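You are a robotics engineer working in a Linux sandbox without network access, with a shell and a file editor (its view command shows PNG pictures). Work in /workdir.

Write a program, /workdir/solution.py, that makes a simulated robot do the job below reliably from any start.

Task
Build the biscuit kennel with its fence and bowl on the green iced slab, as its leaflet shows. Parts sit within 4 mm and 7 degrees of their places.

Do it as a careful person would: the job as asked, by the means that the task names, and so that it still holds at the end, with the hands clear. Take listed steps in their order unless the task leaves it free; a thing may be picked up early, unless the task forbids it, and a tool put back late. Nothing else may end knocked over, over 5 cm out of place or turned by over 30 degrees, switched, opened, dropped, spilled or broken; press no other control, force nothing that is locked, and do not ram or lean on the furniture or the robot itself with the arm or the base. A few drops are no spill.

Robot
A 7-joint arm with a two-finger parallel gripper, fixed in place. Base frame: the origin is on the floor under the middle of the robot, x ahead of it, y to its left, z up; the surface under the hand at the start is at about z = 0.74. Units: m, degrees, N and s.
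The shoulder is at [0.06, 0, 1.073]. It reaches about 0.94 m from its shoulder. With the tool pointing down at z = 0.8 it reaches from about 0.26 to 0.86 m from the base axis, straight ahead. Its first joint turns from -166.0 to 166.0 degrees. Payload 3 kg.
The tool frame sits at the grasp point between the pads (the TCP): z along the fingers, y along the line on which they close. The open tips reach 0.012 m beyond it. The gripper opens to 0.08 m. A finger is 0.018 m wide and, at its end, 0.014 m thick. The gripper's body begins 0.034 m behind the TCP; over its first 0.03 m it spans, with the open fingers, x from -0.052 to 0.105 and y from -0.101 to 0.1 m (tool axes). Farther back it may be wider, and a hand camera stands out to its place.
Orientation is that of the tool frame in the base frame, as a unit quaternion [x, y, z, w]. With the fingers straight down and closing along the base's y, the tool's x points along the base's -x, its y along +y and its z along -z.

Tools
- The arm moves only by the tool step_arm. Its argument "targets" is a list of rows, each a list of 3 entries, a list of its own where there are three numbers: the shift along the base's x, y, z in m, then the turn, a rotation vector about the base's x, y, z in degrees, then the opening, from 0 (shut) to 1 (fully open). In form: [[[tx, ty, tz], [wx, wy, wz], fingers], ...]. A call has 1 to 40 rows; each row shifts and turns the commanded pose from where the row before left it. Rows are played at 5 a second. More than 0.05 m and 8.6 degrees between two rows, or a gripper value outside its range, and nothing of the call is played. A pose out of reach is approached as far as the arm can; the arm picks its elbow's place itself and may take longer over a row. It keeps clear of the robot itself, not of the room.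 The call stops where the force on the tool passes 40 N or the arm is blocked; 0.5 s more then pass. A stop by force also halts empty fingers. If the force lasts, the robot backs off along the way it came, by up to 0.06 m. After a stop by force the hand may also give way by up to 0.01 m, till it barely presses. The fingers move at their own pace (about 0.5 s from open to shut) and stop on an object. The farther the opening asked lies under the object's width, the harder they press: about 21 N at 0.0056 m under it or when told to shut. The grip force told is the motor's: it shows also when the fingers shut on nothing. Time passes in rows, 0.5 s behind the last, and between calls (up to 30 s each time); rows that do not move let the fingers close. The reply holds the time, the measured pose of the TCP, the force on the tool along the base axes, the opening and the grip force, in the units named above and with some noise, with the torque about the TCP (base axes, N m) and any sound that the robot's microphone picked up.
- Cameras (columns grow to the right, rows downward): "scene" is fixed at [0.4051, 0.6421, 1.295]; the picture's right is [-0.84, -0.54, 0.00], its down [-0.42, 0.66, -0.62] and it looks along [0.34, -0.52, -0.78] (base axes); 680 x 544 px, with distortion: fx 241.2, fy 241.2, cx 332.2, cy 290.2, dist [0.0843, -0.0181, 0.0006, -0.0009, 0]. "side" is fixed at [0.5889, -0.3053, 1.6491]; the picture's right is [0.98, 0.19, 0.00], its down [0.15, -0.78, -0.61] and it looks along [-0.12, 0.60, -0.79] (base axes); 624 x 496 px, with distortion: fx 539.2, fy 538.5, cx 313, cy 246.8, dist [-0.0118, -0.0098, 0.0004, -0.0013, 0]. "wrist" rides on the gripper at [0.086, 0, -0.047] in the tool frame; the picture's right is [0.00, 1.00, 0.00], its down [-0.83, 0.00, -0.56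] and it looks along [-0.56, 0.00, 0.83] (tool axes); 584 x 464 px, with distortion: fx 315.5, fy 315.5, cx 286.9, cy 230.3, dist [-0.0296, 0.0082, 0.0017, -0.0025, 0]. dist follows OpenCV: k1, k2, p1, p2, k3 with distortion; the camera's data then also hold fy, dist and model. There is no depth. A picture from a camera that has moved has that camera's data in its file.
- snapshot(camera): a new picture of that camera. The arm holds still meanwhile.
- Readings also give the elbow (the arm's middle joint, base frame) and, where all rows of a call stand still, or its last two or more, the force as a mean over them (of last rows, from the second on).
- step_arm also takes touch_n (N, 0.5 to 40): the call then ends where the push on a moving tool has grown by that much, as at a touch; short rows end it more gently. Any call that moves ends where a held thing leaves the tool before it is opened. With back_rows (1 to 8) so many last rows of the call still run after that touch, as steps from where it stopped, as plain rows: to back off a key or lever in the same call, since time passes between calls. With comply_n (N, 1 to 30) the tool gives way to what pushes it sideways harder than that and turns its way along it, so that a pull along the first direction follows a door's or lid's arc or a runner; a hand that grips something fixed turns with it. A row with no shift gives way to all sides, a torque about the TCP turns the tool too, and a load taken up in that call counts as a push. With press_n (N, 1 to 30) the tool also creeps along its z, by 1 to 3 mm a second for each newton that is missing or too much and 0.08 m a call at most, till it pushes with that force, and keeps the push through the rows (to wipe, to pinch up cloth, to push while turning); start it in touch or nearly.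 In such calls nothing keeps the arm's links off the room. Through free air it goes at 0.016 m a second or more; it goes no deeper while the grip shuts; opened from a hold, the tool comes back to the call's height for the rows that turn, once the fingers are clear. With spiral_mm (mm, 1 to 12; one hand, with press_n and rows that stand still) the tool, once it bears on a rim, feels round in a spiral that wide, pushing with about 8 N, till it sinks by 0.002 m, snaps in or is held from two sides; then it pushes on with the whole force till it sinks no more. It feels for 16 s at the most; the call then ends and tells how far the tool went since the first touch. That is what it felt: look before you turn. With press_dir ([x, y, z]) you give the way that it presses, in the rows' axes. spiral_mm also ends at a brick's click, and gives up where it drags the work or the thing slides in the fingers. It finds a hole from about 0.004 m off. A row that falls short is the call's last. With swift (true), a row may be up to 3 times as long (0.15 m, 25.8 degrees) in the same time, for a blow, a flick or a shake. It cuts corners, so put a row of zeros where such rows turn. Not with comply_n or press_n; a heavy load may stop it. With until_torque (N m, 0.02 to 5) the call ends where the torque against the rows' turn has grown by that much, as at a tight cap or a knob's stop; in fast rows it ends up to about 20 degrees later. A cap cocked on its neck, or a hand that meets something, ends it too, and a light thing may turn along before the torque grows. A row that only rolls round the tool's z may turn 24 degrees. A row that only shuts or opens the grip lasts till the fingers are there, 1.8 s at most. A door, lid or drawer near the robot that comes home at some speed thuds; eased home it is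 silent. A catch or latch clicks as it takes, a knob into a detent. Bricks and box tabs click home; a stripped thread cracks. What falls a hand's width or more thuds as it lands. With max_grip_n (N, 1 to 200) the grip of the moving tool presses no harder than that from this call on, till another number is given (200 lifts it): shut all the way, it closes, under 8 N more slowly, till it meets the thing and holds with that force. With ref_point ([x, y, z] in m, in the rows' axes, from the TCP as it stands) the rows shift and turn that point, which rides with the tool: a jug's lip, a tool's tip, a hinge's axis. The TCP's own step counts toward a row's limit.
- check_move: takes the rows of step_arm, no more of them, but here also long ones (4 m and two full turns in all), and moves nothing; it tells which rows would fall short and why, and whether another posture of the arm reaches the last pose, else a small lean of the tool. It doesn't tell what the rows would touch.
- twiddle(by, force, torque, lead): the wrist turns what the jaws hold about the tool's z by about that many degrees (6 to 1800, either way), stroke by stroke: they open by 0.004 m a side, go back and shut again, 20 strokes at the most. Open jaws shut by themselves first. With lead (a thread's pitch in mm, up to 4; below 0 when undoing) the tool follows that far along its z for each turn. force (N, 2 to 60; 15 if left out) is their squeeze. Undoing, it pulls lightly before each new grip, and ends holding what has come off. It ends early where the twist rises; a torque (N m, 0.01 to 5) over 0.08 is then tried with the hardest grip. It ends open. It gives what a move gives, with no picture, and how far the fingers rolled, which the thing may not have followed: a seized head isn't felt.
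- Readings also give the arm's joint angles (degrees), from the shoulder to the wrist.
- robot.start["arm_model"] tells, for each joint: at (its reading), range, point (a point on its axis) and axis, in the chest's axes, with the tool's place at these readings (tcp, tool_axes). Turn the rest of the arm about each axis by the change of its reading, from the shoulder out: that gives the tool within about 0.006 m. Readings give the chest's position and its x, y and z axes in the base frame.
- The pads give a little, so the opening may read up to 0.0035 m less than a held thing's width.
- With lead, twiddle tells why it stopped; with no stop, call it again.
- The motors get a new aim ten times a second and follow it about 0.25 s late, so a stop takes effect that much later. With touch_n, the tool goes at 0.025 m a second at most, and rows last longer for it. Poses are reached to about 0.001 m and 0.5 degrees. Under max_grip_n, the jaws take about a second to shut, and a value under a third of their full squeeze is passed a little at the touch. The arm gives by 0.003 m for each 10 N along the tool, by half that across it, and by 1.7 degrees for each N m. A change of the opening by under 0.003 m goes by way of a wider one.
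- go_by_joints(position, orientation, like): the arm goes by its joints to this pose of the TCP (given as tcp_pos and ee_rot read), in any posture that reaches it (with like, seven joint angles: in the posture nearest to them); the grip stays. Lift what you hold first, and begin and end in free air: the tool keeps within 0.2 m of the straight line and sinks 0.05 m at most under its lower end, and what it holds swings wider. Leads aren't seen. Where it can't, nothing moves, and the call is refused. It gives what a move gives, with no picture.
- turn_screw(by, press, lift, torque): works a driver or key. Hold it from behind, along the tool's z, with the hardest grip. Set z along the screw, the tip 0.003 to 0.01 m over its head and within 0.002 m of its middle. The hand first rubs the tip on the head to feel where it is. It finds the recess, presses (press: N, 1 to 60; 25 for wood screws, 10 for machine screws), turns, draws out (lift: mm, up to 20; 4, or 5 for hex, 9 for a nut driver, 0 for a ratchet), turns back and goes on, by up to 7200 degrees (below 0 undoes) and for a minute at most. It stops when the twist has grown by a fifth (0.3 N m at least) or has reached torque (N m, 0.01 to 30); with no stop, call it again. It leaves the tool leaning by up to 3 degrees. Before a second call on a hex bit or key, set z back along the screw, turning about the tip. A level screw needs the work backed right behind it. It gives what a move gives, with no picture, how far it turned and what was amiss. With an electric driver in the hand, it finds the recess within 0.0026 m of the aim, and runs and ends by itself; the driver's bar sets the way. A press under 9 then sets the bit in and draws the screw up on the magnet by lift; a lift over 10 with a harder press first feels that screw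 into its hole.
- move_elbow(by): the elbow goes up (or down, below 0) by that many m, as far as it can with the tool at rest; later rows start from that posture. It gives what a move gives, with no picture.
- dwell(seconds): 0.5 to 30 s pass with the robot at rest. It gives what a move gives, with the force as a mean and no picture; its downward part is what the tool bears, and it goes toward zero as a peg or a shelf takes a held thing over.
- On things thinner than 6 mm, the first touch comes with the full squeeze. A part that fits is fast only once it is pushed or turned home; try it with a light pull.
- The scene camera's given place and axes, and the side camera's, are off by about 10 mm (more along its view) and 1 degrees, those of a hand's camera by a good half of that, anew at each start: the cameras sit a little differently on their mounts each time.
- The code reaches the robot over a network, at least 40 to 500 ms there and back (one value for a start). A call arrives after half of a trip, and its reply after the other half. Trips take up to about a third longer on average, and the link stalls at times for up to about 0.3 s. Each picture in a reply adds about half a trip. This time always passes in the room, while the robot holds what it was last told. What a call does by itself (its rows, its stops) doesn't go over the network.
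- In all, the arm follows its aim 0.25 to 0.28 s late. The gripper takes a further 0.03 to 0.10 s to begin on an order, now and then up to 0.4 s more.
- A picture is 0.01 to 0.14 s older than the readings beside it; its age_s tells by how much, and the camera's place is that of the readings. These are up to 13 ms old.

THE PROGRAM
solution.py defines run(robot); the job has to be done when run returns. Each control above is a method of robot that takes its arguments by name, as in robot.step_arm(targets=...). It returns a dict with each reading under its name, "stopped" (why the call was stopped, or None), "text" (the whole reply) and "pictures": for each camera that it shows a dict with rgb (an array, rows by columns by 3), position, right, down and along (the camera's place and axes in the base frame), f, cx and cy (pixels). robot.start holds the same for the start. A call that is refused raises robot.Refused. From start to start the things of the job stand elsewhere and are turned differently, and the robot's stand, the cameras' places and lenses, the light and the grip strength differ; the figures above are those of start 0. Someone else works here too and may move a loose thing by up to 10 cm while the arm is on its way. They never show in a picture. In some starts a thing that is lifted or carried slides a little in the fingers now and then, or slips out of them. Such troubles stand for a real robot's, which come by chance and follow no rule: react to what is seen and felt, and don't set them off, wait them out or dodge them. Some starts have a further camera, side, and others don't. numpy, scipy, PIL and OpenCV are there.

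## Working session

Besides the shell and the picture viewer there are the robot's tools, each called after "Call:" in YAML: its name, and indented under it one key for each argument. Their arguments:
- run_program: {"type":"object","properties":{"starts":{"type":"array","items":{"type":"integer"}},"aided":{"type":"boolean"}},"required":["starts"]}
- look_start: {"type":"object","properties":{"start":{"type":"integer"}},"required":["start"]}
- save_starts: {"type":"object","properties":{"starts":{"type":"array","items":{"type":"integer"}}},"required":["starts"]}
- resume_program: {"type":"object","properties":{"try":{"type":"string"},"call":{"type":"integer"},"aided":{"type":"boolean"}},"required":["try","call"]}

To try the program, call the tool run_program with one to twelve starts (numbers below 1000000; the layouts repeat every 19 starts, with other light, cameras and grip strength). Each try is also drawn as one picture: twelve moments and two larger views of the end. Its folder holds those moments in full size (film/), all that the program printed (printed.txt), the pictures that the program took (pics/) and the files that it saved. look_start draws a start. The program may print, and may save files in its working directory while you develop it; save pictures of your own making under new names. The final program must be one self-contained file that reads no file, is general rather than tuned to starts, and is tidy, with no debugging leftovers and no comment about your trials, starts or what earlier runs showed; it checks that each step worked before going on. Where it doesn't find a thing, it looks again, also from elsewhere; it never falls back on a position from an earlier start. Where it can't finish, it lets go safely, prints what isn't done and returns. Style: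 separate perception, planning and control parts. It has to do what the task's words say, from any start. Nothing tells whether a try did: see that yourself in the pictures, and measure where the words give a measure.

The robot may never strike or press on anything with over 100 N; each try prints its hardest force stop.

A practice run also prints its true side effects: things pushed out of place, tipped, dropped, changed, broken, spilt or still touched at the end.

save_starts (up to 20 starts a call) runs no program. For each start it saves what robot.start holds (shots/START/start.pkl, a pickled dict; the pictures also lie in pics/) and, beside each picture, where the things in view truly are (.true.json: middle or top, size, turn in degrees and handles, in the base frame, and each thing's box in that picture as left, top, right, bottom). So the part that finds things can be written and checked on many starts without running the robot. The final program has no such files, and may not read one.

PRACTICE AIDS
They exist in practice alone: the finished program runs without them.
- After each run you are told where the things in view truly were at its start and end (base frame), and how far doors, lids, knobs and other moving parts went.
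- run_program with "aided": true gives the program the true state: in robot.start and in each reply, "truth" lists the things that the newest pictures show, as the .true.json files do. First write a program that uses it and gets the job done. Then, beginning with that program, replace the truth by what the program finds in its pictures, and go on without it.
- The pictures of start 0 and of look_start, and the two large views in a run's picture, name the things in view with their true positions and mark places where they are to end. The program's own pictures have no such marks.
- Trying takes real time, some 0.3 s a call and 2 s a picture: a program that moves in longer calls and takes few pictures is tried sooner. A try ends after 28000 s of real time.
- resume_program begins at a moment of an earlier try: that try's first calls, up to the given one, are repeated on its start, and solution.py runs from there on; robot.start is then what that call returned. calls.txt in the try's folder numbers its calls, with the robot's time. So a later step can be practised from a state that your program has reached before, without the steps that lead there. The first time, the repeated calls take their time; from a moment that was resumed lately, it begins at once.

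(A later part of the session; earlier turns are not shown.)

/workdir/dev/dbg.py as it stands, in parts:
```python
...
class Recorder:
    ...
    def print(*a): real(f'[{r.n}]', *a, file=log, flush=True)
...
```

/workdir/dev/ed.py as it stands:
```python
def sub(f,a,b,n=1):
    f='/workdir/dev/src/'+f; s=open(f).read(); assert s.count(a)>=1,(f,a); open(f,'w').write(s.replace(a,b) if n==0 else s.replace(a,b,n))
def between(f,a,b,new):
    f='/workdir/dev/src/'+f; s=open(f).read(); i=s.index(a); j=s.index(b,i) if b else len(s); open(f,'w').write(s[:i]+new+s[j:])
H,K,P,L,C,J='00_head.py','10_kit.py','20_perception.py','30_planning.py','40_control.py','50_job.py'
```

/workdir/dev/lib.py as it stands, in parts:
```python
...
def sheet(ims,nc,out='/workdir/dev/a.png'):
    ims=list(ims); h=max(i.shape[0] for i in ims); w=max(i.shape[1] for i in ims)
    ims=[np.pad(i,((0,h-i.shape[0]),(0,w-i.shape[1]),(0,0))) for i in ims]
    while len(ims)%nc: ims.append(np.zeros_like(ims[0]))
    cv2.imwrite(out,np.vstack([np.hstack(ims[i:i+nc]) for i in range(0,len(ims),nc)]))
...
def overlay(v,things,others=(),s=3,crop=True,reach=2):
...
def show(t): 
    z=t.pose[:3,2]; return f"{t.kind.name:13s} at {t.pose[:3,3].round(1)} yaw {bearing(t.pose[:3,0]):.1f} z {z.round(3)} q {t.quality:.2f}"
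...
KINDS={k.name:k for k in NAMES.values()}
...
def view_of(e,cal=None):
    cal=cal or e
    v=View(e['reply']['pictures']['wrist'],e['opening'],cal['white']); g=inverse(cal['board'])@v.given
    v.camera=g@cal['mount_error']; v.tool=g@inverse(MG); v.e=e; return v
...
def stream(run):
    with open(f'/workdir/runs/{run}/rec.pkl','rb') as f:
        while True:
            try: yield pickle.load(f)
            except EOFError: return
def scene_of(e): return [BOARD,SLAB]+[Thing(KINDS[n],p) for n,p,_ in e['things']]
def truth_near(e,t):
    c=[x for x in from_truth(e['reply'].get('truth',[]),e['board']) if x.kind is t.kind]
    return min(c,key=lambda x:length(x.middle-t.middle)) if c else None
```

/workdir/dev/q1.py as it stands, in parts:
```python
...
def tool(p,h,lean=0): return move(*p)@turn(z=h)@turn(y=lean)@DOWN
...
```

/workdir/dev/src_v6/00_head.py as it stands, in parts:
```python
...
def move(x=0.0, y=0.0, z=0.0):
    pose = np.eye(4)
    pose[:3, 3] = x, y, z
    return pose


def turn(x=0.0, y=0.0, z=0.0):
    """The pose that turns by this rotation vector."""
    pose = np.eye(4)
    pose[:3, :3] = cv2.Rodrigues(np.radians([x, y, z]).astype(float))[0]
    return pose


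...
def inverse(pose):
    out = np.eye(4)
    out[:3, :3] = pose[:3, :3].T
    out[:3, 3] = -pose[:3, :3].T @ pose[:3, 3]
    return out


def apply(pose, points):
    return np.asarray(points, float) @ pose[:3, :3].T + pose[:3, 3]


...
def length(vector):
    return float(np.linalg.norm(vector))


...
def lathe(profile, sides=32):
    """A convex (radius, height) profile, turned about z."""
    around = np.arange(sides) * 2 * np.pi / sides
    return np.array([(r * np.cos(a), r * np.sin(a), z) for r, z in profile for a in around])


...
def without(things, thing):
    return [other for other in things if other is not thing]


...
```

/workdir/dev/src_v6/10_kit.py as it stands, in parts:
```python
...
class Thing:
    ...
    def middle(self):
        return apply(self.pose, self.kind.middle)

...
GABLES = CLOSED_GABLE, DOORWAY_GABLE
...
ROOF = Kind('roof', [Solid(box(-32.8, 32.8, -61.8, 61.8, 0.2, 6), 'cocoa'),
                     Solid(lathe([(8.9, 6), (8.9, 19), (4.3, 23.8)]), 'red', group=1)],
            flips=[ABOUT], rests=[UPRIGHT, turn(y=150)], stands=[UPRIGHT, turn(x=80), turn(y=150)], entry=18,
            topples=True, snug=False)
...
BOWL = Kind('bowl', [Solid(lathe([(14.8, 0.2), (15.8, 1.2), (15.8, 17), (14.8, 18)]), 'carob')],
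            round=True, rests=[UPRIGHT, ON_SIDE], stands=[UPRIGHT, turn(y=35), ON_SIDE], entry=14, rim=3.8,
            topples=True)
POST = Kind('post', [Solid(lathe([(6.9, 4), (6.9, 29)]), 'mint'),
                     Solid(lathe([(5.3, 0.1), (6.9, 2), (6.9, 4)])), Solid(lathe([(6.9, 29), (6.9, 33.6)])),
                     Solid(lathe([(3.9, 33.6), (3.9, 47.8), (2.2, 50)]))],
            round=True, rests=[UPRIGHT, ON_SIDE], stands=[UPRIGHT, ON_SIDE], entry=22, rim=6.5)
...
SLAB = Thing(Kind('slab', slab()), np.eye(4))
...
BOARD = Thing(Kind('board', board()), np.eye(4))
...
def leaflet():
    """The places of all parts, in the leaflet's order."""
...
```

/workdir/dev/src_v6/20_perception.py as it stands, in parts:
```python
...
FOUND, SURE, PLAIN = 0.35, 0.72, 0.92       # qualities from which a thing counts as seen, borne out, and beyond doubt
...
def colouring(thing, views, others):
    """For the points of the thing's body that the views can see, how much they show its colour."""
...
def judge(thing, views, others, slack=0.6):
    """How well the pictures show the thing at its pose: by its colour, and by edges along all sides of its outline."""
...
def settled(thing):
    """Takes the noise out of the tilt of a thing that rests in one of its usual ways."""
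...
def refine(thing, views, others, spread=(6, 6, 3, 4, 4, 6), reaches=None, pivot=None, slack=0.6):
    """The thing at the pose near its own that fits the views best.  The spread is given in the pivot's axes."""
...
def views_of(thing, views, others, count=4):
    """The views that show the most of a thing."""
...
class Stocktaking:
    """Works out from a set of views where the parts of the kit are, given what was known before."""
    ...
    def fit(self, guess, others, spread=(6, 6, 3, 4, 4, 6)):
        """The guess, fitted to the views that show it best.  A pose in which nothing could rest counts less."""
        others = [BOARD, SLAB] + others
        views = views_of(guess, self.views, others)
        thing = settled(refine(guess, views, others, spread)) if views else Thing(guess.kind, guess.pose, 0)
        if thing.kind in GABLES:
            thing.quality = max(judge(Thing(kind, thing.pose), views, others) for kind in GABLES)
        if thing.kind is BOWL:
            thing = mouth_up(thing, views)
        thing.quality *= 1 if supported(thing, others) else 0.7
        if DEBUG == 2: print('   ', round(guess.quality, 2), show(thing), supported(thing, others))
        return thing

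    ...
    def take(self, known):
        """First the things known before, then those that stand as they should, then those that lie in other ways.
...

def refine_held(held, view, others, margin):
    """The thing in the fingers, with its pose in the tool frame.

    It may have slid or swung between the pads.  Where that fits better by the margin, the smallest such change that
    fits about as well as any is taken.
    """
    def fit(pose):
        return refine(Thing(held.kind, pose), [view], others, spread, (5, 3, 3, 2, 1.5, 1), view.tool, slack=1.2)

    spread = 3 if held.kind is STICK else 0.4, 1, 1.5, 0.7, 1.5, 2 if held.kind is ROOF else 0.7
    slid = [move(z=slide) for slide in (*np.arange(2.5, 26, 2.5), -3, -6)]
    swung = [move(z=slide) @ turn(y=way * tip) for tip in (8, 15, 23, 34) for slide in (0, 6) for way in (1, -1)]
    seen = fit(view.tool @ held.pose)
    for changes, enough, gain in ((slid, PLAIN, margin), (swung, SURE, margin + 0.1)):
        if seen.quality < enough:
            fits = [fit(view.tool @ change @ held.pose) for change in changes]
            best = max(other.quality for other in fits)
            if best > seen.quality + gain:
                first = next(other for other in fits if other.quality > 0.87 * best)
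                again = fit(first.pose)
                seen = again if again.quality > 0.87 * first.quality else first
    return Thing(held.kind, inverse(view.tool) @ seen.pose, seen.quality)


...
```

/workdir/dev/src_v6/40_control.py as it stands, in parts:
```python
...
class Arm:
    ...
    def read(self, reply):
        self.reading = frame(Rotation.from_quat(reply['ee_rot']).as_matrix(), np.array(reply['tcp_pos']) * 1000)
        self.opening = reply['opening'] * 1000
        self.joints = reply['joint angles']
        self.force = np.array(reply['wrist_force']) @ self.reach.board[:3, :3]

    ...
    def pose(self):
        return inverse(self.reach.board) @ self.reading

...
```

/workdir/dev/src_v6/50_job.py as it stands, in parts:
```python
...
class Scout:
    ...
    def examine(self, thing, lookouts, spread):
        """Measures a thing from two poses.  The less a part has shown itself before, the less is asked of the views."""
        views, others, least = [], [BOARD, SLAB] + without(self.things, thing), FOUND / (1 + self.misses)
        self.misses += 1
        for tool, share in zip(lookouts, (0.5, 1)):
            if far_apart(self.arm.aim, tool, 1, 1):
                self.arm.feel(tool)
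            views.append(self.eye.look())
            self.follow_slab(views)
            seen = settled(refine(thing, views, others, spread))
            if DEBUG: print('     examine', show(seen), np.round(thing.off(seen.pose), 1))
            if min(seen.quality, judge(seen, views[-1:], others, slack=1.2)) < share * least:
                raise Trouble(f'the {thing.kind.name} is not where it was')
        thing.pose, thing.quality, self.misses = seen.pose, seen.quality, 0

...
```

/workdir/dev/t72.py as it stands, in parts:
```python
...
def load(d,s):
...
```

View /workdir/dev/a.png

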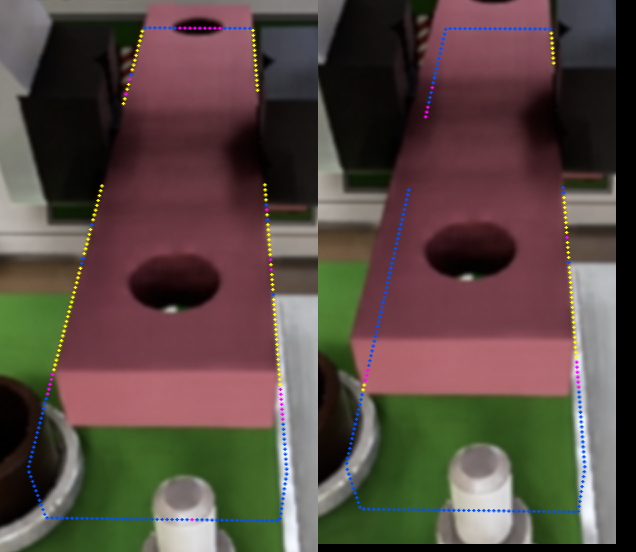

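```bash
cd /workdir/dev; cat > t76.py <<'EOF'
from lib import *
# collect examine pairs
import re
out=[]
for run in sys.argv[2:]:
    log={int(m[1]):(m[2],np.array(m[3].split(),float),float(m[4])) for m in re.finditer(r'\[(\d+)\]\s+examine ([a-z ]+) \[([^\]]*)\].* q ([\d.]+)',open(f'/workdir/runs/{run}/log.txt').read())}
    prev=None
    for e in stream(run):
        if e['call']=='snapshot' and 'examine' in e['tag']:
            if prev is not None and e['n']-prev['n']<=2 and prev['tag']==e['tag']:
                out.append((run,prev,e,log[e['n']])); prev=None
            else: prev=e
pickle.dump(out,open(sys.argv[1],'wb')); print(len(out))
for run,a,e,(name,pos,q) in out:
    if q<.72:
        t=min([Thing(KINDS[n],p) for n,p,_ in e['things'] if n==name],key=lambda t:length(t.pose[:3,3]-pos)); tr=truth_near(e,t)
        print(run,e['n'],e['tag'][2],name,pos,q,'err',(tr.middle-t.middle-(pos-t.pose[:3,3])).round(1) if tr else None)
EOF
python t76.py /tmp/ex23.pkl $(cd ../runs; ls -d 023*) > /tmp/a.txt & python t76.py /tmp/ex24.pkl $(cd ../runs; ls -d 024*) > /tmp/b.txt; wait; cat /tmp/a.txt /tmp/b.txt; grep review ../runs/024_start226/log.txt | cut -c1-300
```

```text
345
023_start212 137 deliver side wall [-90.3  60.   17.6] 0.71 err [ 0.2  0.2 -0.1]
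023_start213 403 approach post [-275.1   88.9    2.6] 0.42 err [ 0.1 -0.6 -3.2]
023_start216 222 deliver bowl [62.6 73.2 19.1] 0.67 err [ 0.6 -0.7 -1.2]
023_start218 75 deliver closed gable [-50.5  99.2  17.8] 0.67 err [-0.1  0.3 -0.3]
023_start220 250 deliver bowl [63.4 72.9 18.2] 0.62 err [ 0.   0.5 -0.5]
023_start222 59 approach closed gable [-270.5  115.3   -0.9] 0.71 err [ 0.2 -0.4  0.8]
023_start222 79 deliver closed gable [-49.5 100.4  18.1] 0.65 err [-0.2  0.1 -0.2]
023_start222 122 deliver side wall [-10.2  60.9  17.8] 0.7 err [ 0.1 -0.   0.1]
023_start222 147 deliver side wall [-89.5  59.2  17.9] 0.66 err [ 0.2  0.3 -0. ]
023_start222 237 deliver bowl [64.3 72.9 17.8] 0.49 err [-1.6 -0.1 -0. ]
023_start223 264 deliver bowl [63.9 72.9 18. ] 0.51 err [-0.6  0.1 -0.4]
341
024_start224 220 deliver bowl [64.4 72.5 17.9] 0.59 err [-0.5 -0.  -0.4]
024_start226 301 deliver bowl [64.1 72.2 18. ] 0.49 err [ 0.1 -0.  -1.7]
024_start226 328 approach post [349.9 -64.3   0.8] 0.52 err [ 0.1 -0.4 -2.4]
024_start226 374 approach post [-315.2  -68.5    0.1] 0.39 err [ 0.8 -0.3 -1.7]
024_start226 395 deliver post [111.7 115.4  18.4] 0.58 err [ 0.4  0.7 -2.1]
024_start226 401 approach rail [261.1 -79.3  10.5] 0.52 err [ 9.6  0.3 -1.1]
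024_start228 279 deliver post [112.  -13.2  18.2] 0.68 err [ 0.1 -0.2 -0.9]
024_start229 240 approach post [ 165.  -138.6    0. ] 0.67 err [-0.1  0.2 -0.5]
024_start229 282 approach post [-203.1   -5.    33.5] 0.57 err [ 0.1 -1.  16.1]
024_start229 301 approach post [-203.1   -5.    -1.3] 0.69 err [ 0.4 -0.5  0.8]
024_start231 329 deliver post [111.7 115.2  18.1] 0.57 err [ 0.3 -0.4 -0.5]
024_start232 268 approach post [157.7  63.3   0.6] 0.46 err [-0.6 -0.3 -1. ]
024_start232 292 approach post [  75.4 -149.8   -0.2] 0.7 err [ 0.5 -0.1 -0.2]
024_start234 237 deliver bowl [63.9 72.3 18.1] 0.63 err [ 0.3  0.8 -1. ]
[52]    review 1 []
[87]    review 0 ['post [-276.4   72.8   -1.2] yaw -0.2 tilt 0.0 q 0.63']
[174]    review 0 ['post [-315.3  -69.8    0. ] yaw -0.1 tilt 0.0 q 0.66', 'roof [216.   85.5  -0.8] yaw 179.0 tilt 0.0 q 0.40']
[530]    review 0 ['post [111.7 115.4  18.4] yaw -135.0 tilt 0.0 q 0.58', 'bowl [64.1 72.2 18. ] yaw 165.0 tilt 0.0 q 0.49']
[589]    review 0 ['post [111.7 115.4  18.4] yaw -135.0 tilt 0.0 q 0.58', 'bowl [64.1 72.2 18. ] yaw 165.0 tilt 0.0 q 0.49']
```

```bash
cd /workdir/dev; cat > t77.py <<'EOF'
from lib import *
run,N,name=sys.argv[1],int(sys.argv[2]),sys.argv[3]
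sh=[]
for e in stream(run):
    if e['call']=='snapshot' and e['n']<=N: sh.append(e)
    if e.get('n',0)>N: break
vs=[view_of(x,e) for x in sh[1:]]
import lib; lib.DEBUG=2
import io,contextlib
b=io.StringIO()
with contextlib.redirect_stdout(b): found=Stocktaking(vs,leaflet()).take([])
print('\n'.join(l for l in b.getvalue().split('\n') if name in l))
print([(n,p[:3,3].round(1)) for n,p,_ in e['things'] if n==name])
spot=np.array(eval(sys.argv[4])); t=min((t for t in found if t.kind.name==name),key=lambda t:length(t.middle[:2]-spot)); print(show(t))
oth=[BOARD,SLAB]+without(found,t)
sheet([overlay(v,[t],oth,3) for v in views_of(t,vs,oth)],4,f'/workdir/dev/{sys.argv[5]}.png')
EOF
python t77.py 024_start229 48 post "(-203,-5)" a > /tmp/a.txt 2>&1 & python t77.py 024_start226 52 rail "(270,-80)" b > /tmp/b.txt 2>&1; wait; cat /tmp/a.txt /tmp/b.txt; python -c "
from lib import *
sheet([cv2.imread('a.png'),cv2.imread('b.png')],1)"
```

```text
    0.59 post          at [  85.8 -189.1   -8.8] yaw 0.1 z [-0.  0.  1.] q 0.91 True
    0.57 post          at [ 165.8 -139.1    0.1] yaw -0.2 z [-0.  0.  1.] q 0.82 True
    0.53 post          at [-202.8   -4.9    0.2] yaw -0.1 z [ 0. -0.  1.] q 0.25 True
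    0.52 post          at [-81.6 -76.   -0.1] yaw -0.0 z [-0. -0.  1.] q 0.88 True
    0.31 post          at [  73.2 -187.4   -2.7] yaw 0.0 z [0. 0. 1.] q 0.21 False
    0.3 post          at [-73.4 202.5  -1.3] yaw 0.0 z [ 0. -0.  1.] q 0.14 False
    0.26 post          at [ 154.2 -137.8    6.5] yaw -0.1 z [ 0. -0.  1.] q 0.34 True
    0.23 post          at [ 182.9 -142.9   -0.1] yaw 0.0 z [0. 0. 1.] q 0.00 True
    0.23 post          at [  98.8 -194.1   -9.3] yaw 0.0 z [0. 0. 1.] q 0.01 True
    0.64 post          at [-203.1   -5.2   33.6] yaw 109.9 z [ 0.01  0.02 -1.  ] q 0.52 False
    0.64 post          at [-202.4   -5.     0.3] yaw 103.5 z [-0. -0.  1.] q 0.26 True
    0.63 post          at [-198.6   -7.2   -1. ] yaw -163.4 z [-0.27  0.13  0.95] q 0.47 True
    0.62 post          at [-201.8   -5.    32.3] yaw -159.3 z [-0.07  0.   -1.  ] q 0.13 False
    0.62 post          at [-207.5   -5.5   30.3] yaw -143.0 z [ 0.32  0.04 -0.95] q 0.27 False
    0.62 post          at [-205.5   -5.    -0. ] yaw 103.0 z [0.33 0.01 0.94] q 0.11 True
    0.62 post          at [-203.    -4.9    0.3] yaw -36.6 z [-0. -0.  1.] q 1.02 True
[('post', array([  85.8, -189.1,   -8.8])), ('post', array([ 165.1, -138.9,   -0.1])), ('post', array([-81.6, -76. ,  -0.1])), ('post', array([-203.1,   -5.2,   33.6]))]
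post          at [-203.    -4.9    0.3] yaw -36.6 z [-0. -0.  1.] q 1.12
    0.73 rail          at [270.  -80.5  10.5] yaw -0.3 z [ 0. -0.  1.] q 0.90 True
    0.72 rail          at [ 270.  -135.6   10.1] yaw -0.1 z [-0.  0.  1.] q 0.92 True
[('rail', array([270. , -80.5,  10.5])), ('rail', array([ 270. , -135.6,   10.1]))]
rail          at [270.  -80.5  10.5] yaw -0.3 z [ 0. -0.  1.] q 1.00
```

View /workdir/dev/a.png

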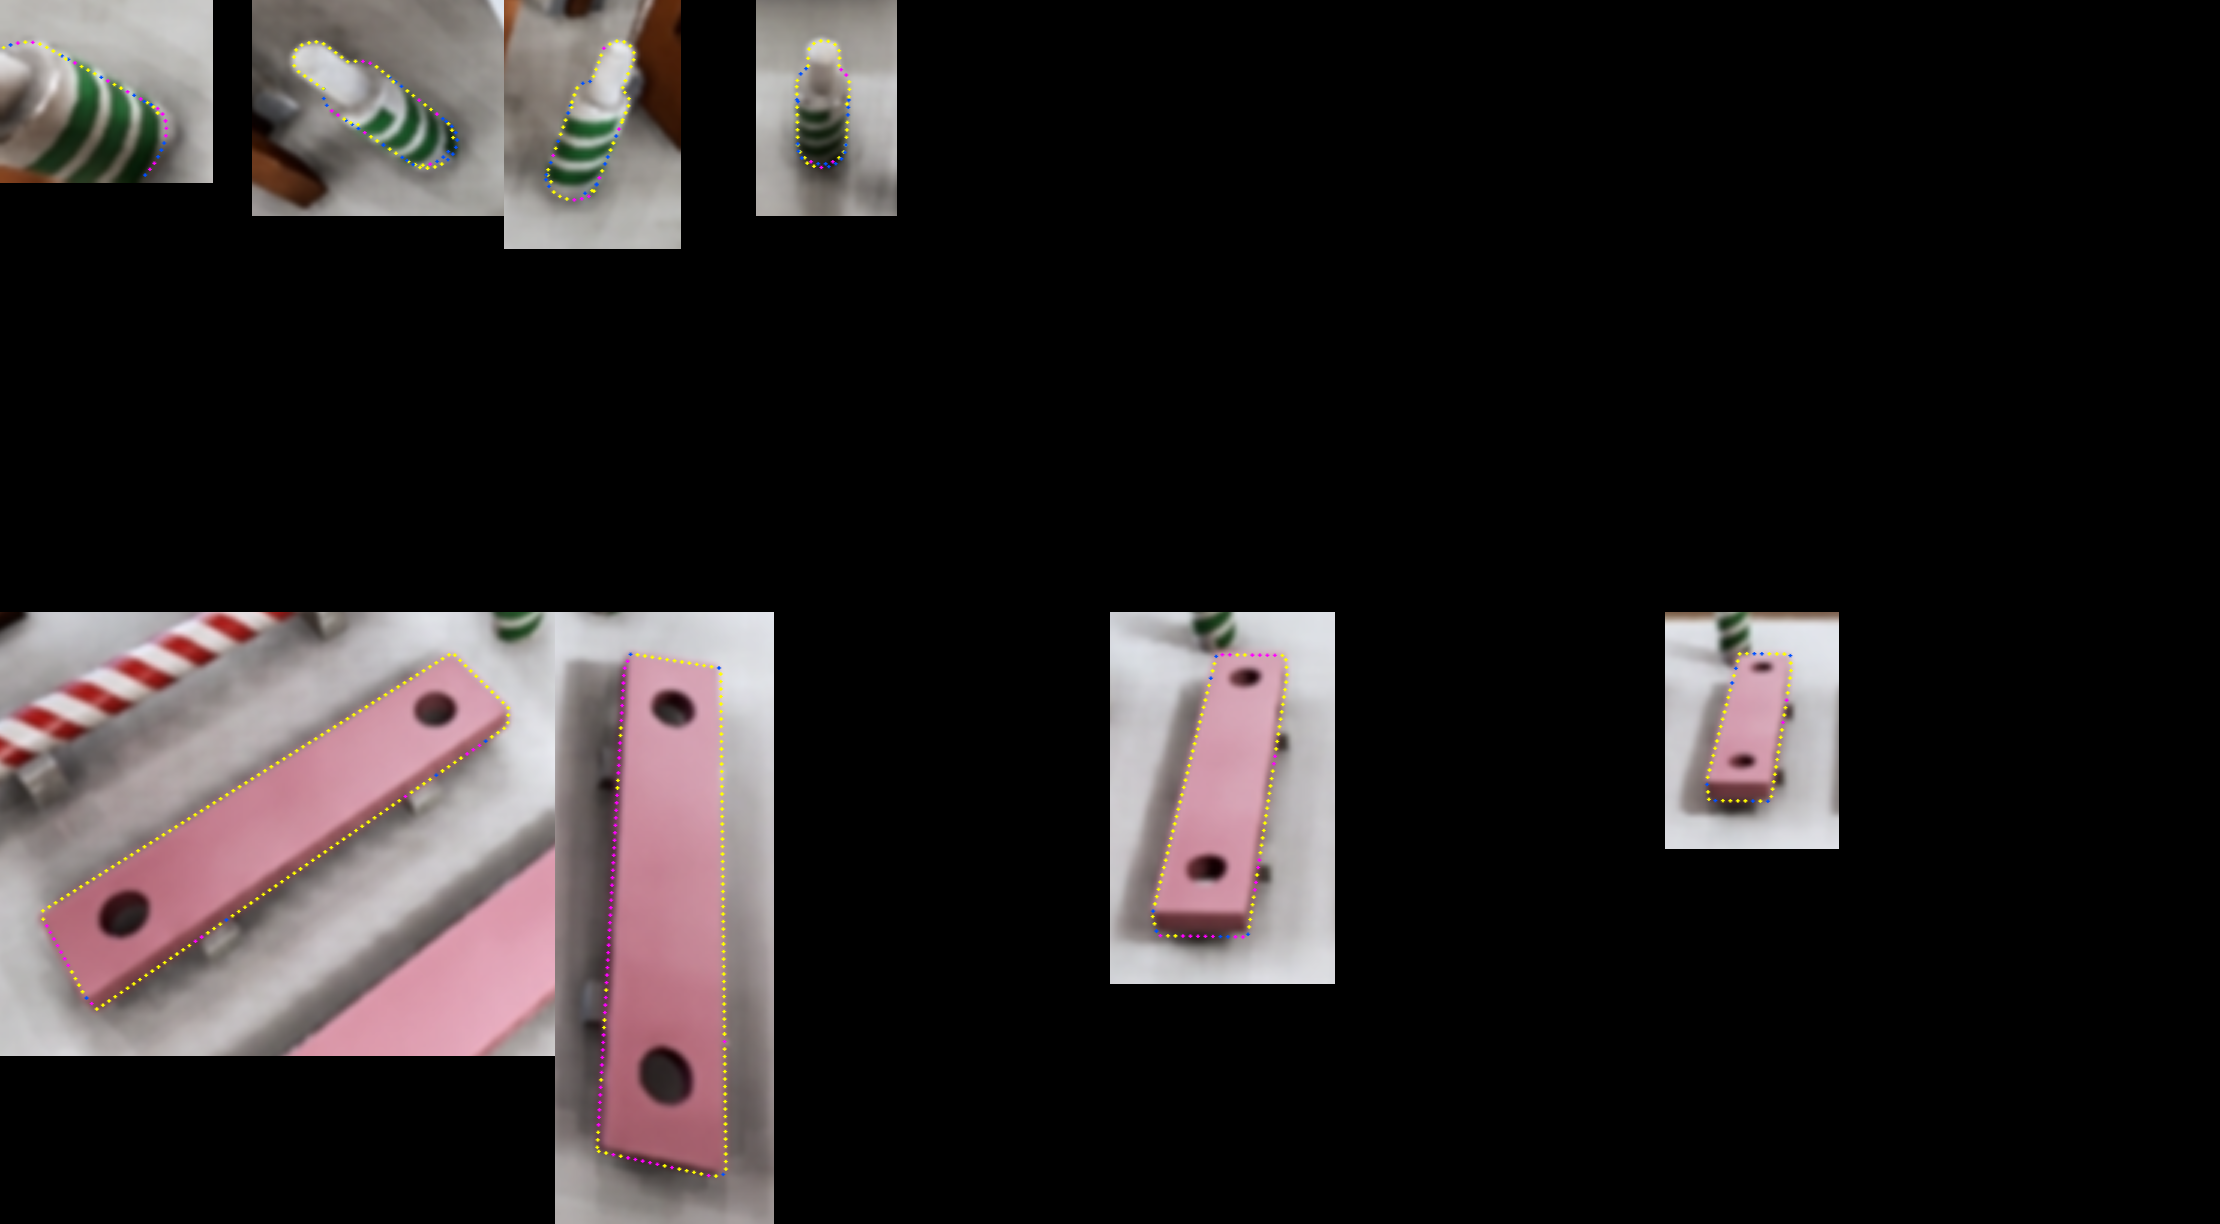

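```bash
cd /workdir/dev; cat > t78.py <<'EOF'
from lib import *
last=None
for e in stream('024_start226'):
    if e.get('things'):
        r=[p[:3,3] for n,p,_ in e['things'] if n=='rail' and abs(p[1,3]+80)<10]
        if r and (last is None or length(r[0]-last)>1): last=r[0]; print(e['n'],e['tag'],last,apply(e['board'],last))
        if e['call']=='snapshot' and e['n']<402:
            t=[x['centre'] for x in e['reply']['truth'] if 'rail' in x['name'] and x['centre'][1]>.16]
            if t and t!=globals().get('tt'): tt=t; print('   truth',e['n'],t)
sh=[]
for e in stream('024_start229'):
    if e['call']=='snapshot' and e['n']<=48: sh.append(e)
    if e.get('n',0)>48: break
vs=[view_of(x,e) for x in sh[1:]]
oth=[t for t in scene_of(e) if not (t.kind is POST and t.pose[0,3]<-200)]
for yaw in (0,-36,103):
    t=Thing(POST,move(-202.8,-4.9,.2)@turn(z=yaw))
    print(yaw,[(v.e['n'],round(judge(t,[v],oth),2),len(colouring(t,[v],oth)),colouring(t,[v],oth).mean().round(2)) for v in views_of(t,vs,oth,6)])
EOF
python t78.py
```

```text
53 ['build', 'take_stock', 'look_over_table', 'look_at', 'travel', 'play', 'send'] [269.97 -80.52  10.47] [768.99 178.51 761.06]
   truth 54 [[0.769, 0.178, 0.76]]
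175 ['build', 'work_on', 'approach', 'travel', 'play', 'send'] [259.75 -79.94  10.01] [762.16 186.13 760.6 ]
216 ['build', 'work_on', 'deliver', 'examine', 'feel', 'creep', 'play', 'send'] [261.62 -77.76  10.01] [762.16 186.13 760.6 ]
244 ['build', 'work_on', 'approach', 'examine', 'feel', 'creep', 'play', 'send'] [259.86 -80.33  10.01] [762.16 186.13 760.6 ]
254 ['build', 'work_on', 'deliver', 'insert', 'settle', 'feel', 'creep', 'play', 'send'] [258.99 -79.57  10.01] [762.16 186.13 760.6 ]
274 ['build', 'work_on', 'deliver', 'insert', 'settle', 'feel', 'creep', 'play', 'send'] [260.15 -79.59  10.01] [762.16 186.13 760.6 ]
307 ['build', 'work_on', 'grasp', 'settle', 'feel', 'creep', 'play', 'send'] [260.79 -78.24  10.01] [762.16 186.13 760.6 ]
315 ['build', 'work_on', 'deliver', 'insert', 'settle', 'feel', 'creep', 'play', 'send'] [259.47 -79.85  10.01] [762.16 186.13 760.6 ]
   truth 322 [[0.769, 0.179, 0.76]]
386 ['build', 'work_on', 'deliver', 'insert', 'settle', 'feel', 'creep', 'play', 'send'] [260.78 -78.79  10.  ] [762.16 186.13 760.6 ]
0 [(26, 0.43, 82, np.float64(0.76)), (44, 1.3, 104, np.float64(0.99)), (30, 0.96, 73, np.float64(0.94)), (4, 0.96, 90, np.float64(0.91)), (36, 0.76, 72, np.float64(0.74)), (8, 0.95, 104, np.float64(0.94))]
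-36 [(26, 0.56, 86, np.float64(0.8)), (4, 0.98, 92, np.float64(0.93)), (44, 1.18, 106, np.float64(0.98)), (30, 1.05, 69, np.float64(0.99)), (6, 1.08, 108, np.float64(0.93)), (32, 0.84, 68, np.float64(0.98))]
103 [(26, 0.47, 85, np.float64(0.73)), (4, 0.87, 85, np.float64(0.86)), (30, 0.96, 82, np.float64(0.98)), (44, 1.24, 103, np.float64(0.98)), (32, 0.84, 81, np.float64(0.99)), (36, 0.81, 63, np.float64(0.76))]
```

```bash
cd /workdir/dev; python - <<'EOF'
from ed import *
sub(P,"""        if thing.kind in GABLES:
            thing.quality = max(judge(Thing(kind, thing.pose), views, others) for kind in GABLES)
""","""        for kind in GABLES if thing.kind in GABLES else (thing.kind,):
            thing.quality = max(thing.quality, judge(Thing(kind, thing.pose), views, others))
""")
sub(P,"""def refine_held(held""","""def refine_resting(thing, views, others, spread):
    \"\"\"The thing as close views show it.  Where the fit from its own pose is weak, places around it are tried too.\"\"\"
    def fit(shift):
        return settled(refine(Thing(thing.kind, move(*shift) @ thing.pose), views, others, spread))

    seen = fit((0, 0, 0))
    if seen.quality > SURE:
        return seen
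    best = max(map(fit, lathe([(7, 0), (14, 0)], 8)), key=lambda other: other.quality)
    return best if best.quality > max(SURE, seen.quality + 0.2) else seen


def refine_held(held""")
sub(J,"seen = settled(refine(thing, views, others, spread))","seen = refine_resting(thing, views, others, spread)")
EOF
cat > t79.py <<'EOF'
from lib import *
rng=np.random.default_rng(0); R={}
D=pickle.load(open(sys.argv[1],'rb'))
for i,(run,a,e,(name,pos,q)) in enumerate(D):
    if q>=.72 and (e['tag'][2]!='approach' or i%3): continue
    th=[Thing(KINDS[n],p) for n,p,_ in e['things']]; t=min([t for t in th if t.kind.name==name],key=lambda t:length(t.pose[:3,3]-pos)); tr=truth_near(e,t)
    vs=[view_of(a,e),view_of(e)]; oth=[BOARD,SLAB]+without(th,t); sp=(4,4,2,3,3,4) if e['tag'][2]=='approach' else (2,2,1,2,2,2)
    if q<.72:
        o=settled(refine(t,vs,oth,sp)); n=refine_resting(t,vs,oth,sp)
        print(run,e['n'],e['tag'][2],name,'old %.2f'%o.quality,(tr.middle-o.middle).round(1),'new %.2f'%n.quality,(tr.middle-n.middle).round(1),flush=True)
    else:
        d=rng.uniform(5,22); g=Thing(t.kind,move(*apply(turn(z=rng.uniform(0,360)),(d,0,0)))@t.pose)
        res=[]
        for f in (settled(refine(g,vs,oth,sp)),refine_resting(g,vs,oth,sp)):
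            ok=min(f.quality,judge(f,vs[-1:],oth,slack=1.2))>FOUND; res.append('rej' if not ok else 'ok' if length((tr.middle-f.middle)[:2])<2.5 else 'BAD')
        R.setdefault(name,[]).append(tuple(res))
for k,r in R.items(): print(k,dict(Counter(r)))
EOF
python t79.py /tmp/ex23.pkl > /tmp/a.txt 2>&1 & python t79.py /tmp/ex24.pkl > /tmp/b.txt 2>&1; wait; cat /tmp/a.txt /tmp/b.txt
```

```text
023_start212 137 deliver side wall old 0.71 [ 0.3  0.2 -0.1] new 0.71 [ 0.3  0.2 -0.1]
023_start213 403 approach post old 0.42 [ 0.  -0.6 -3.2] new 0.90 [-0.5  0.8 -1.4]
023_start216 222 deliver bowl old 0.67 [ 0.6 -0.7 -1.2] new 0.67 [ 0.6 -0.7 -1.2]
023_start218 75 deliver closed gable old 0.67 [-0.1  0.2 -0.3] new 0.67 [-0.1  0.2 -0.3]
023_start220 250 deliver bowl old 0.62 [ 0.   0.4 -0.5] new 0.62 [ 0.   0.4 -0.5]
023_start222 59 approach closed gable old 0.71 [ 0.2 -0.4  0.7] new 0.71 [ 0.2 -0.4  0.7]
023_start222 79 deliver closed gable old 0.65 [-0.2  0.1 -0.2] new 0.65 [-0.2  0.1 -0.2]
023_start222 122 deliver side wall old 0.70 [0.1 0.  0.1] new 0.70 [0.1 0.  0.1]
023_start222 147 deliver side wall old 0.66 [ 0.2  0.4 -0.1] new 0.66 [ 0.2  0.4 -0.1]
023_start222 237 deliver bowl old 0.49 [-1.6 -0.1 -0.1] new 0.73 [ 1.9 -0.5 -0.1]
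023_start223 264 deliver bowl old 0.51 [-0.5  0.1 -0.4] new 0.51 [-0.5  0.1 -0.4]
closed gable {('rej', 'ok'): 3}
side wall {('ok', 'ok'): 2, ('rej', 'ok'): 3, ('BAD', 'ok'): 4}
ridge stick {('rej', 'ok'): 1, ('ok', 'ok'): 2, ('BAD', 'BAD'): 1}
post {('rej', 'ok'): 15, ('ok', 'ok'): 2, ('rej', 'rej'): 1}
rail {('BAD', 'ok'): 6, ('ok', 'ok'): 1, ('rej', 'ok'): 1}
doorway gable {('BAD', 'ok'): 1, ('rej', 'ok'): 2, ('ok', 'ok'): 2}
roof {('rej', 'ok'): 2, ('BAD', 'ok'): 3, ('ok', 'ok'): 5}
bowl {('rej', 'ok'): 2, ('ok', 'ok'): 1}
024_start224 220 deliver bowl old 0.59 [-0.5 -0.1 -0.4] new 0.59 [-0.5 -0.1 -0.4]
024_start226 301 deliver bowl old 0.49 [ 0.1 -0.1 -1.7] new 0.49 [ 0.1 -0.1 -1.7]
024_start226 328 approach post old 0.52 [ 0.1 -0.4 -2.5] new 0.52 [ 0.1 -0.4 -2.5]
024_start226 374 approach post old 0.39 [ 0.8 -0.3 -1.7] new 0.39 [ 0.8 -0.3 -1.7]
024_start226 395 deliver post old 0.58 [ 0.4  0.7 -2.1] new 0.58 [ 0.4  0.7 -2.1]
024_start226 401 approach rail old 0.52 [ 9.5  0.4 -1.1] new 1.20 [-0.1  0.3 -1.1]
024_start228 279 deliver post old 0.68 [ 0.  -0.2 -0.9] new 0.68 [ 0.  -0.2 -0.9]
024_start229 240 approach post old 0.67 [-0.1  0.2 -0.5] new 0.67 [-0.1  0.2 -0.5]
024_start229 282 approach post old 0.57 [ 0.5 -0.5 16.2] new 0.57 [ 0.5 -0.5 16.2]
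024_start229 301 approach post old 0.69 [ 0.4 -0.5  0.8] new 0.69 [ 0.4 -0.5  0.8]
024_start231 329 deliver post old 0.57 [ 0.4 -0.5 -0.5] new 0.57 [ 0.4 -0.5 -0.5]
024_start232 268 approach post old 0.46 [-0.6 -0.3 -1. ] new 0.77 [ 1.7 -0.1 -0.6]
024_start232 292 approach post old 0.70 [ 0.5 -0.1 -0.2] new 0.70 [ 0.5 -0.1 -0.2]
024_start234 237 deliver bowl old 0.63 [ 0.2  0.8 -1. ] new 0.63 [ 0.2  0.8 -1. ]
closed gable {('rej', 'ok'): 1, ('ok', 'ok'): 1, ('BAD', 'ok'): 1}
side wall {('ok', 'ok'): 3, ('rej', 'ok'): 4, ('BAD', 'ok'): 2}
ridge stick {('rej', 'ok'): 1, ('BAD', 'BAD'): 1, ('ok', 'ok'): 1}
post {('rej', 'ok'): 12, ('rej', 'rej'): 1}
rail {('BAD', 'ok'): 4, ('rej', 'ok'): 2, ('ok', 'ok'): 4}
doorway gable {('rej', 'ok'): 4}
roof {('rej', 'ok'): 2, ('BAD', 'ok'): 2, ('ok', 'ok'): 5}
bowl {('rej', 'ok'): 3, ('ok', 'ok'): 1}
```

```bash
cd /workdir/dev; python - <<'EOF'
from ed import *
sub(P,"""    if seen.quality > SURE:
        return seen
    best = max(map(fit""","""    if seen.quality > SURE and length(seen.middle - thing.middle) < 4:
        return seen
    best = max(map(fit""")
sub(P,"Where the fit from its own pose is weak, places around it are tried too.","Unless it is borne out where it was, places around it are tried too.")
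sub(P,"""    swung = [move(z=slide) @ turn(y=way * tip) for tip in (8, 15, 23, 34) for slide in (0, 6) for way in (1, -1)]
""","""    askew = [move(x=way * shift) for shift in np.arange(3, 16, 3) for way in (1, -1)]
    askew += [move(z=slide) @ turn(y=way * tip) for tip in (8, 15, 23, 34) for slide in (0, 6) for way in (1, -1)]
""")
sub(P,"(swung, SURE, margin + 0.1)","(askew, SURE, margin + 0.1)")
EOF
cat > t80.py <<'EOF'
from lib import *
R={}; rng=np.random.default_rng(1); t0=time.time(); k=int(sys.argv[1])
for i,(run,e) in enumerate(pickle.load(open('held23.pkl','rb'))[k::2]):
    v=view_of(e); held=Thing(KINDS[e['held'][0]],e['held'][1]); others=scene_of(e); tr=truth_near(e,Thing(held.kind,v.tool@held.pose))
    row=[]
    for ch,m in [(np.eye(4),.2),(np.eye(4),.1)]+[(move(x=rng.uniform(4,15)*rng.choice([-1,1])),.2)]*(i%3==0 and held.kind not in (POST,BOWL,ROOF)):
        r=refine_held(Thing(held.kind,inverse(ch)@held.pose),v,others,m); d=(tr.middle-Thing(r.kind,v.tool@r.pose).middle)@v.tool[:3,:3]
        R.setdefault((held.kind.name,len(row)),[]).append(length(d)); row.append(1)
        if length(d)>3: print(run,e['n'],held.kind.name,m,ch[0,3].round(1),d.round(1),round(r.quality,2))
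print(time.time()-t0)
for k,r in sorted(R.items()): print(k,len(r),np.median(r).round(1),np.max(r).round(1))
EOF
(python t80.py 0 > /tmp/a.txt 2>&1; python t79.py /tmp/ex23.pkl | grep stick >> /tmp/a.txt) & (python t80.py 1 > /tmp/b.txt 2>&1;  python t79.py /tmp/ex24.pkl | grep stick >> /tmp/b.txt); wait; cat /tmp/a.txt /tmp/b.txt
```

```text
022_start205 62 closed gable 0.2 9.6 [13.2  0.4  0.5] 0.86
022_start207 190 roof 0.2 0.0 [ 3.  -0.4 -1.6] 0.78
022_start207 190 roof 0.1 0.0 [ 3.  -0.4 -1.6] 0.78
022_start208 83 doorway gable 0.2 -14.8 [-13.6  -0.3  -0.8] 0.81
023_start213 97 closed gable 0.2 -6.1 [-6.3 -0.4 -2.1] 0.76
023_start215 172 roof 0.2 0.0 [0.8 0.2 8.4] 0.65
023_start215 453 rail 0.2 -13.1 [ 2.8  0.4 -1.1] 1.19
023_start220 109 side wall 0.2 -10.3 [-7.3  0.1 -0.9] 1.01
023_start221 65 closed gable 0.2 4.8 [ 4.1  0.6 -6.9] 1.0
023_start221 345 rail 0.2 5.6 [ 7.3  0.6 -1.6] 0.76
023_start223 141 side wall 0.2 10.9 [11.1  0.5  0.9] 0.54
023_start223 393 rail 0.2 8.0 [ 7.9 -1.1 -4.9] 0.79
128.04288053512573
('bowl', 0) 4 1.1 1.4
('bowl', 1) 4 1.1 1.4
('closed gable', 0) 14 0.6 1.3
('closed gable', 1) 14 0.6 2.4
('closed gable', 2) 4 7.3 13.2
('doorway gable', 0) 2 0.8 1.0
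('doorway gable', 1) 2 0.8 1.0
('doorway gable', 2) 1 13.6 13.6
('post', 0) 32 1.0 2.1
('post', 1) 32 1.0 2.1
('rail', 0) 16 0.9 2.5
('rail', 1) 16 0.9 2.5
('rail', 2) 7 1.8 9.4
('ridge stick', 0) 12 1.2 2.0
('ridge stick', 1) 12 1.2 2.0
('ridge stick', 2) 5 1.5 1.7
('roof', 0) 18 1.3 8.5
('roof', 1) 18 1.2 3.4
('side wall', 0) 17 0.7 1.1
('side wall', 1) 17 0.7 1.4
('side wall', 2) 5 1.4 11.1
ridge stick {('rej', 'ok'): 1, ('ok', 'ok'): 2, ('BAD', 'BAD'): 1}
022_start205 83 doorway gable 0.2 9.6 [16.2  0.   0.5] 0.97
022_start208 153 roof 0.2 0.0 [ 2.9 -0.8 -0.5] 0.74
022_start208 153 roof 0.1 0.0 [ 2.9 -0.8 -0.5] 0.74
022_start210 392 rail 0.2 13.4 [ 4.  -0.4 -1.9] 1.04
023_start214 177 roof 0.2 0.0 [ 2.4  0.8 -2. ] 1.0
023_start214 177 roof 0.1 0.0 [ 0.5  2.  -2.4] 0.78
023_start214 366 rail 0.1 0.0 [ 6.   0.7 -1.9] 0.94
023_start216 168 roof 0.1 0.0 [-0.  -0.3 -6.1] 0.78
023_start218 298 post 0.1 0.0 [-1.1  0.7 -3.9] 0.78
023_start220 129 side wall 0.2 -10.3 [-10.1  -0.1   6.2] 0.78
023_start221 106 doorway gable 0.2 4.8 [ 4.1  0.6 -6.7] 1.04
023_start221 389 rail 0.2 5.6 [ 5.8  0.7 -1.5] 0.89
109.8612802028656
('bowl', 0) 12 1.5 2.0
('bowl', 1) 12 1.5 2.0
('closed gable', 0) 3 1.0 2.0
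('closed gable', 1) 3 1.0 2.0
('closed gable', 2) 1 1.2 1.2
('doorway gable', 0) 14 0.7 1.3
('doorway gable', 1) 14 0.7 1.3
('doorway gable', 2) 4 4.6 16.2
('post', 0) 32 0.8 1.8
('post', 1) 32 0.8 4.1
('rail', 0) 16 1.1 1.7
('rail', 1) 16 1.2 6.3
('rail', 2) 6 2.5 6.0
('ridge stick', 0) 4 1.2 2.0
('ridge stick', 1) 4 1.2 2.0
('ridge stick', 2) 1 0.4 0.4
('roof', 0) 17 1.4 3.2
('roof', 1) 17 1.7 6.1
('side wall', 0) 16 0.8 2.1
('side wall', 1) 16 0.8 2.1
('side wall', 2) 6 1.5 11.9
ridge stick {('rej', 'ok'): 1, ('BAD', 'ok'): 1, ('ok', 'ok'): 1}
```

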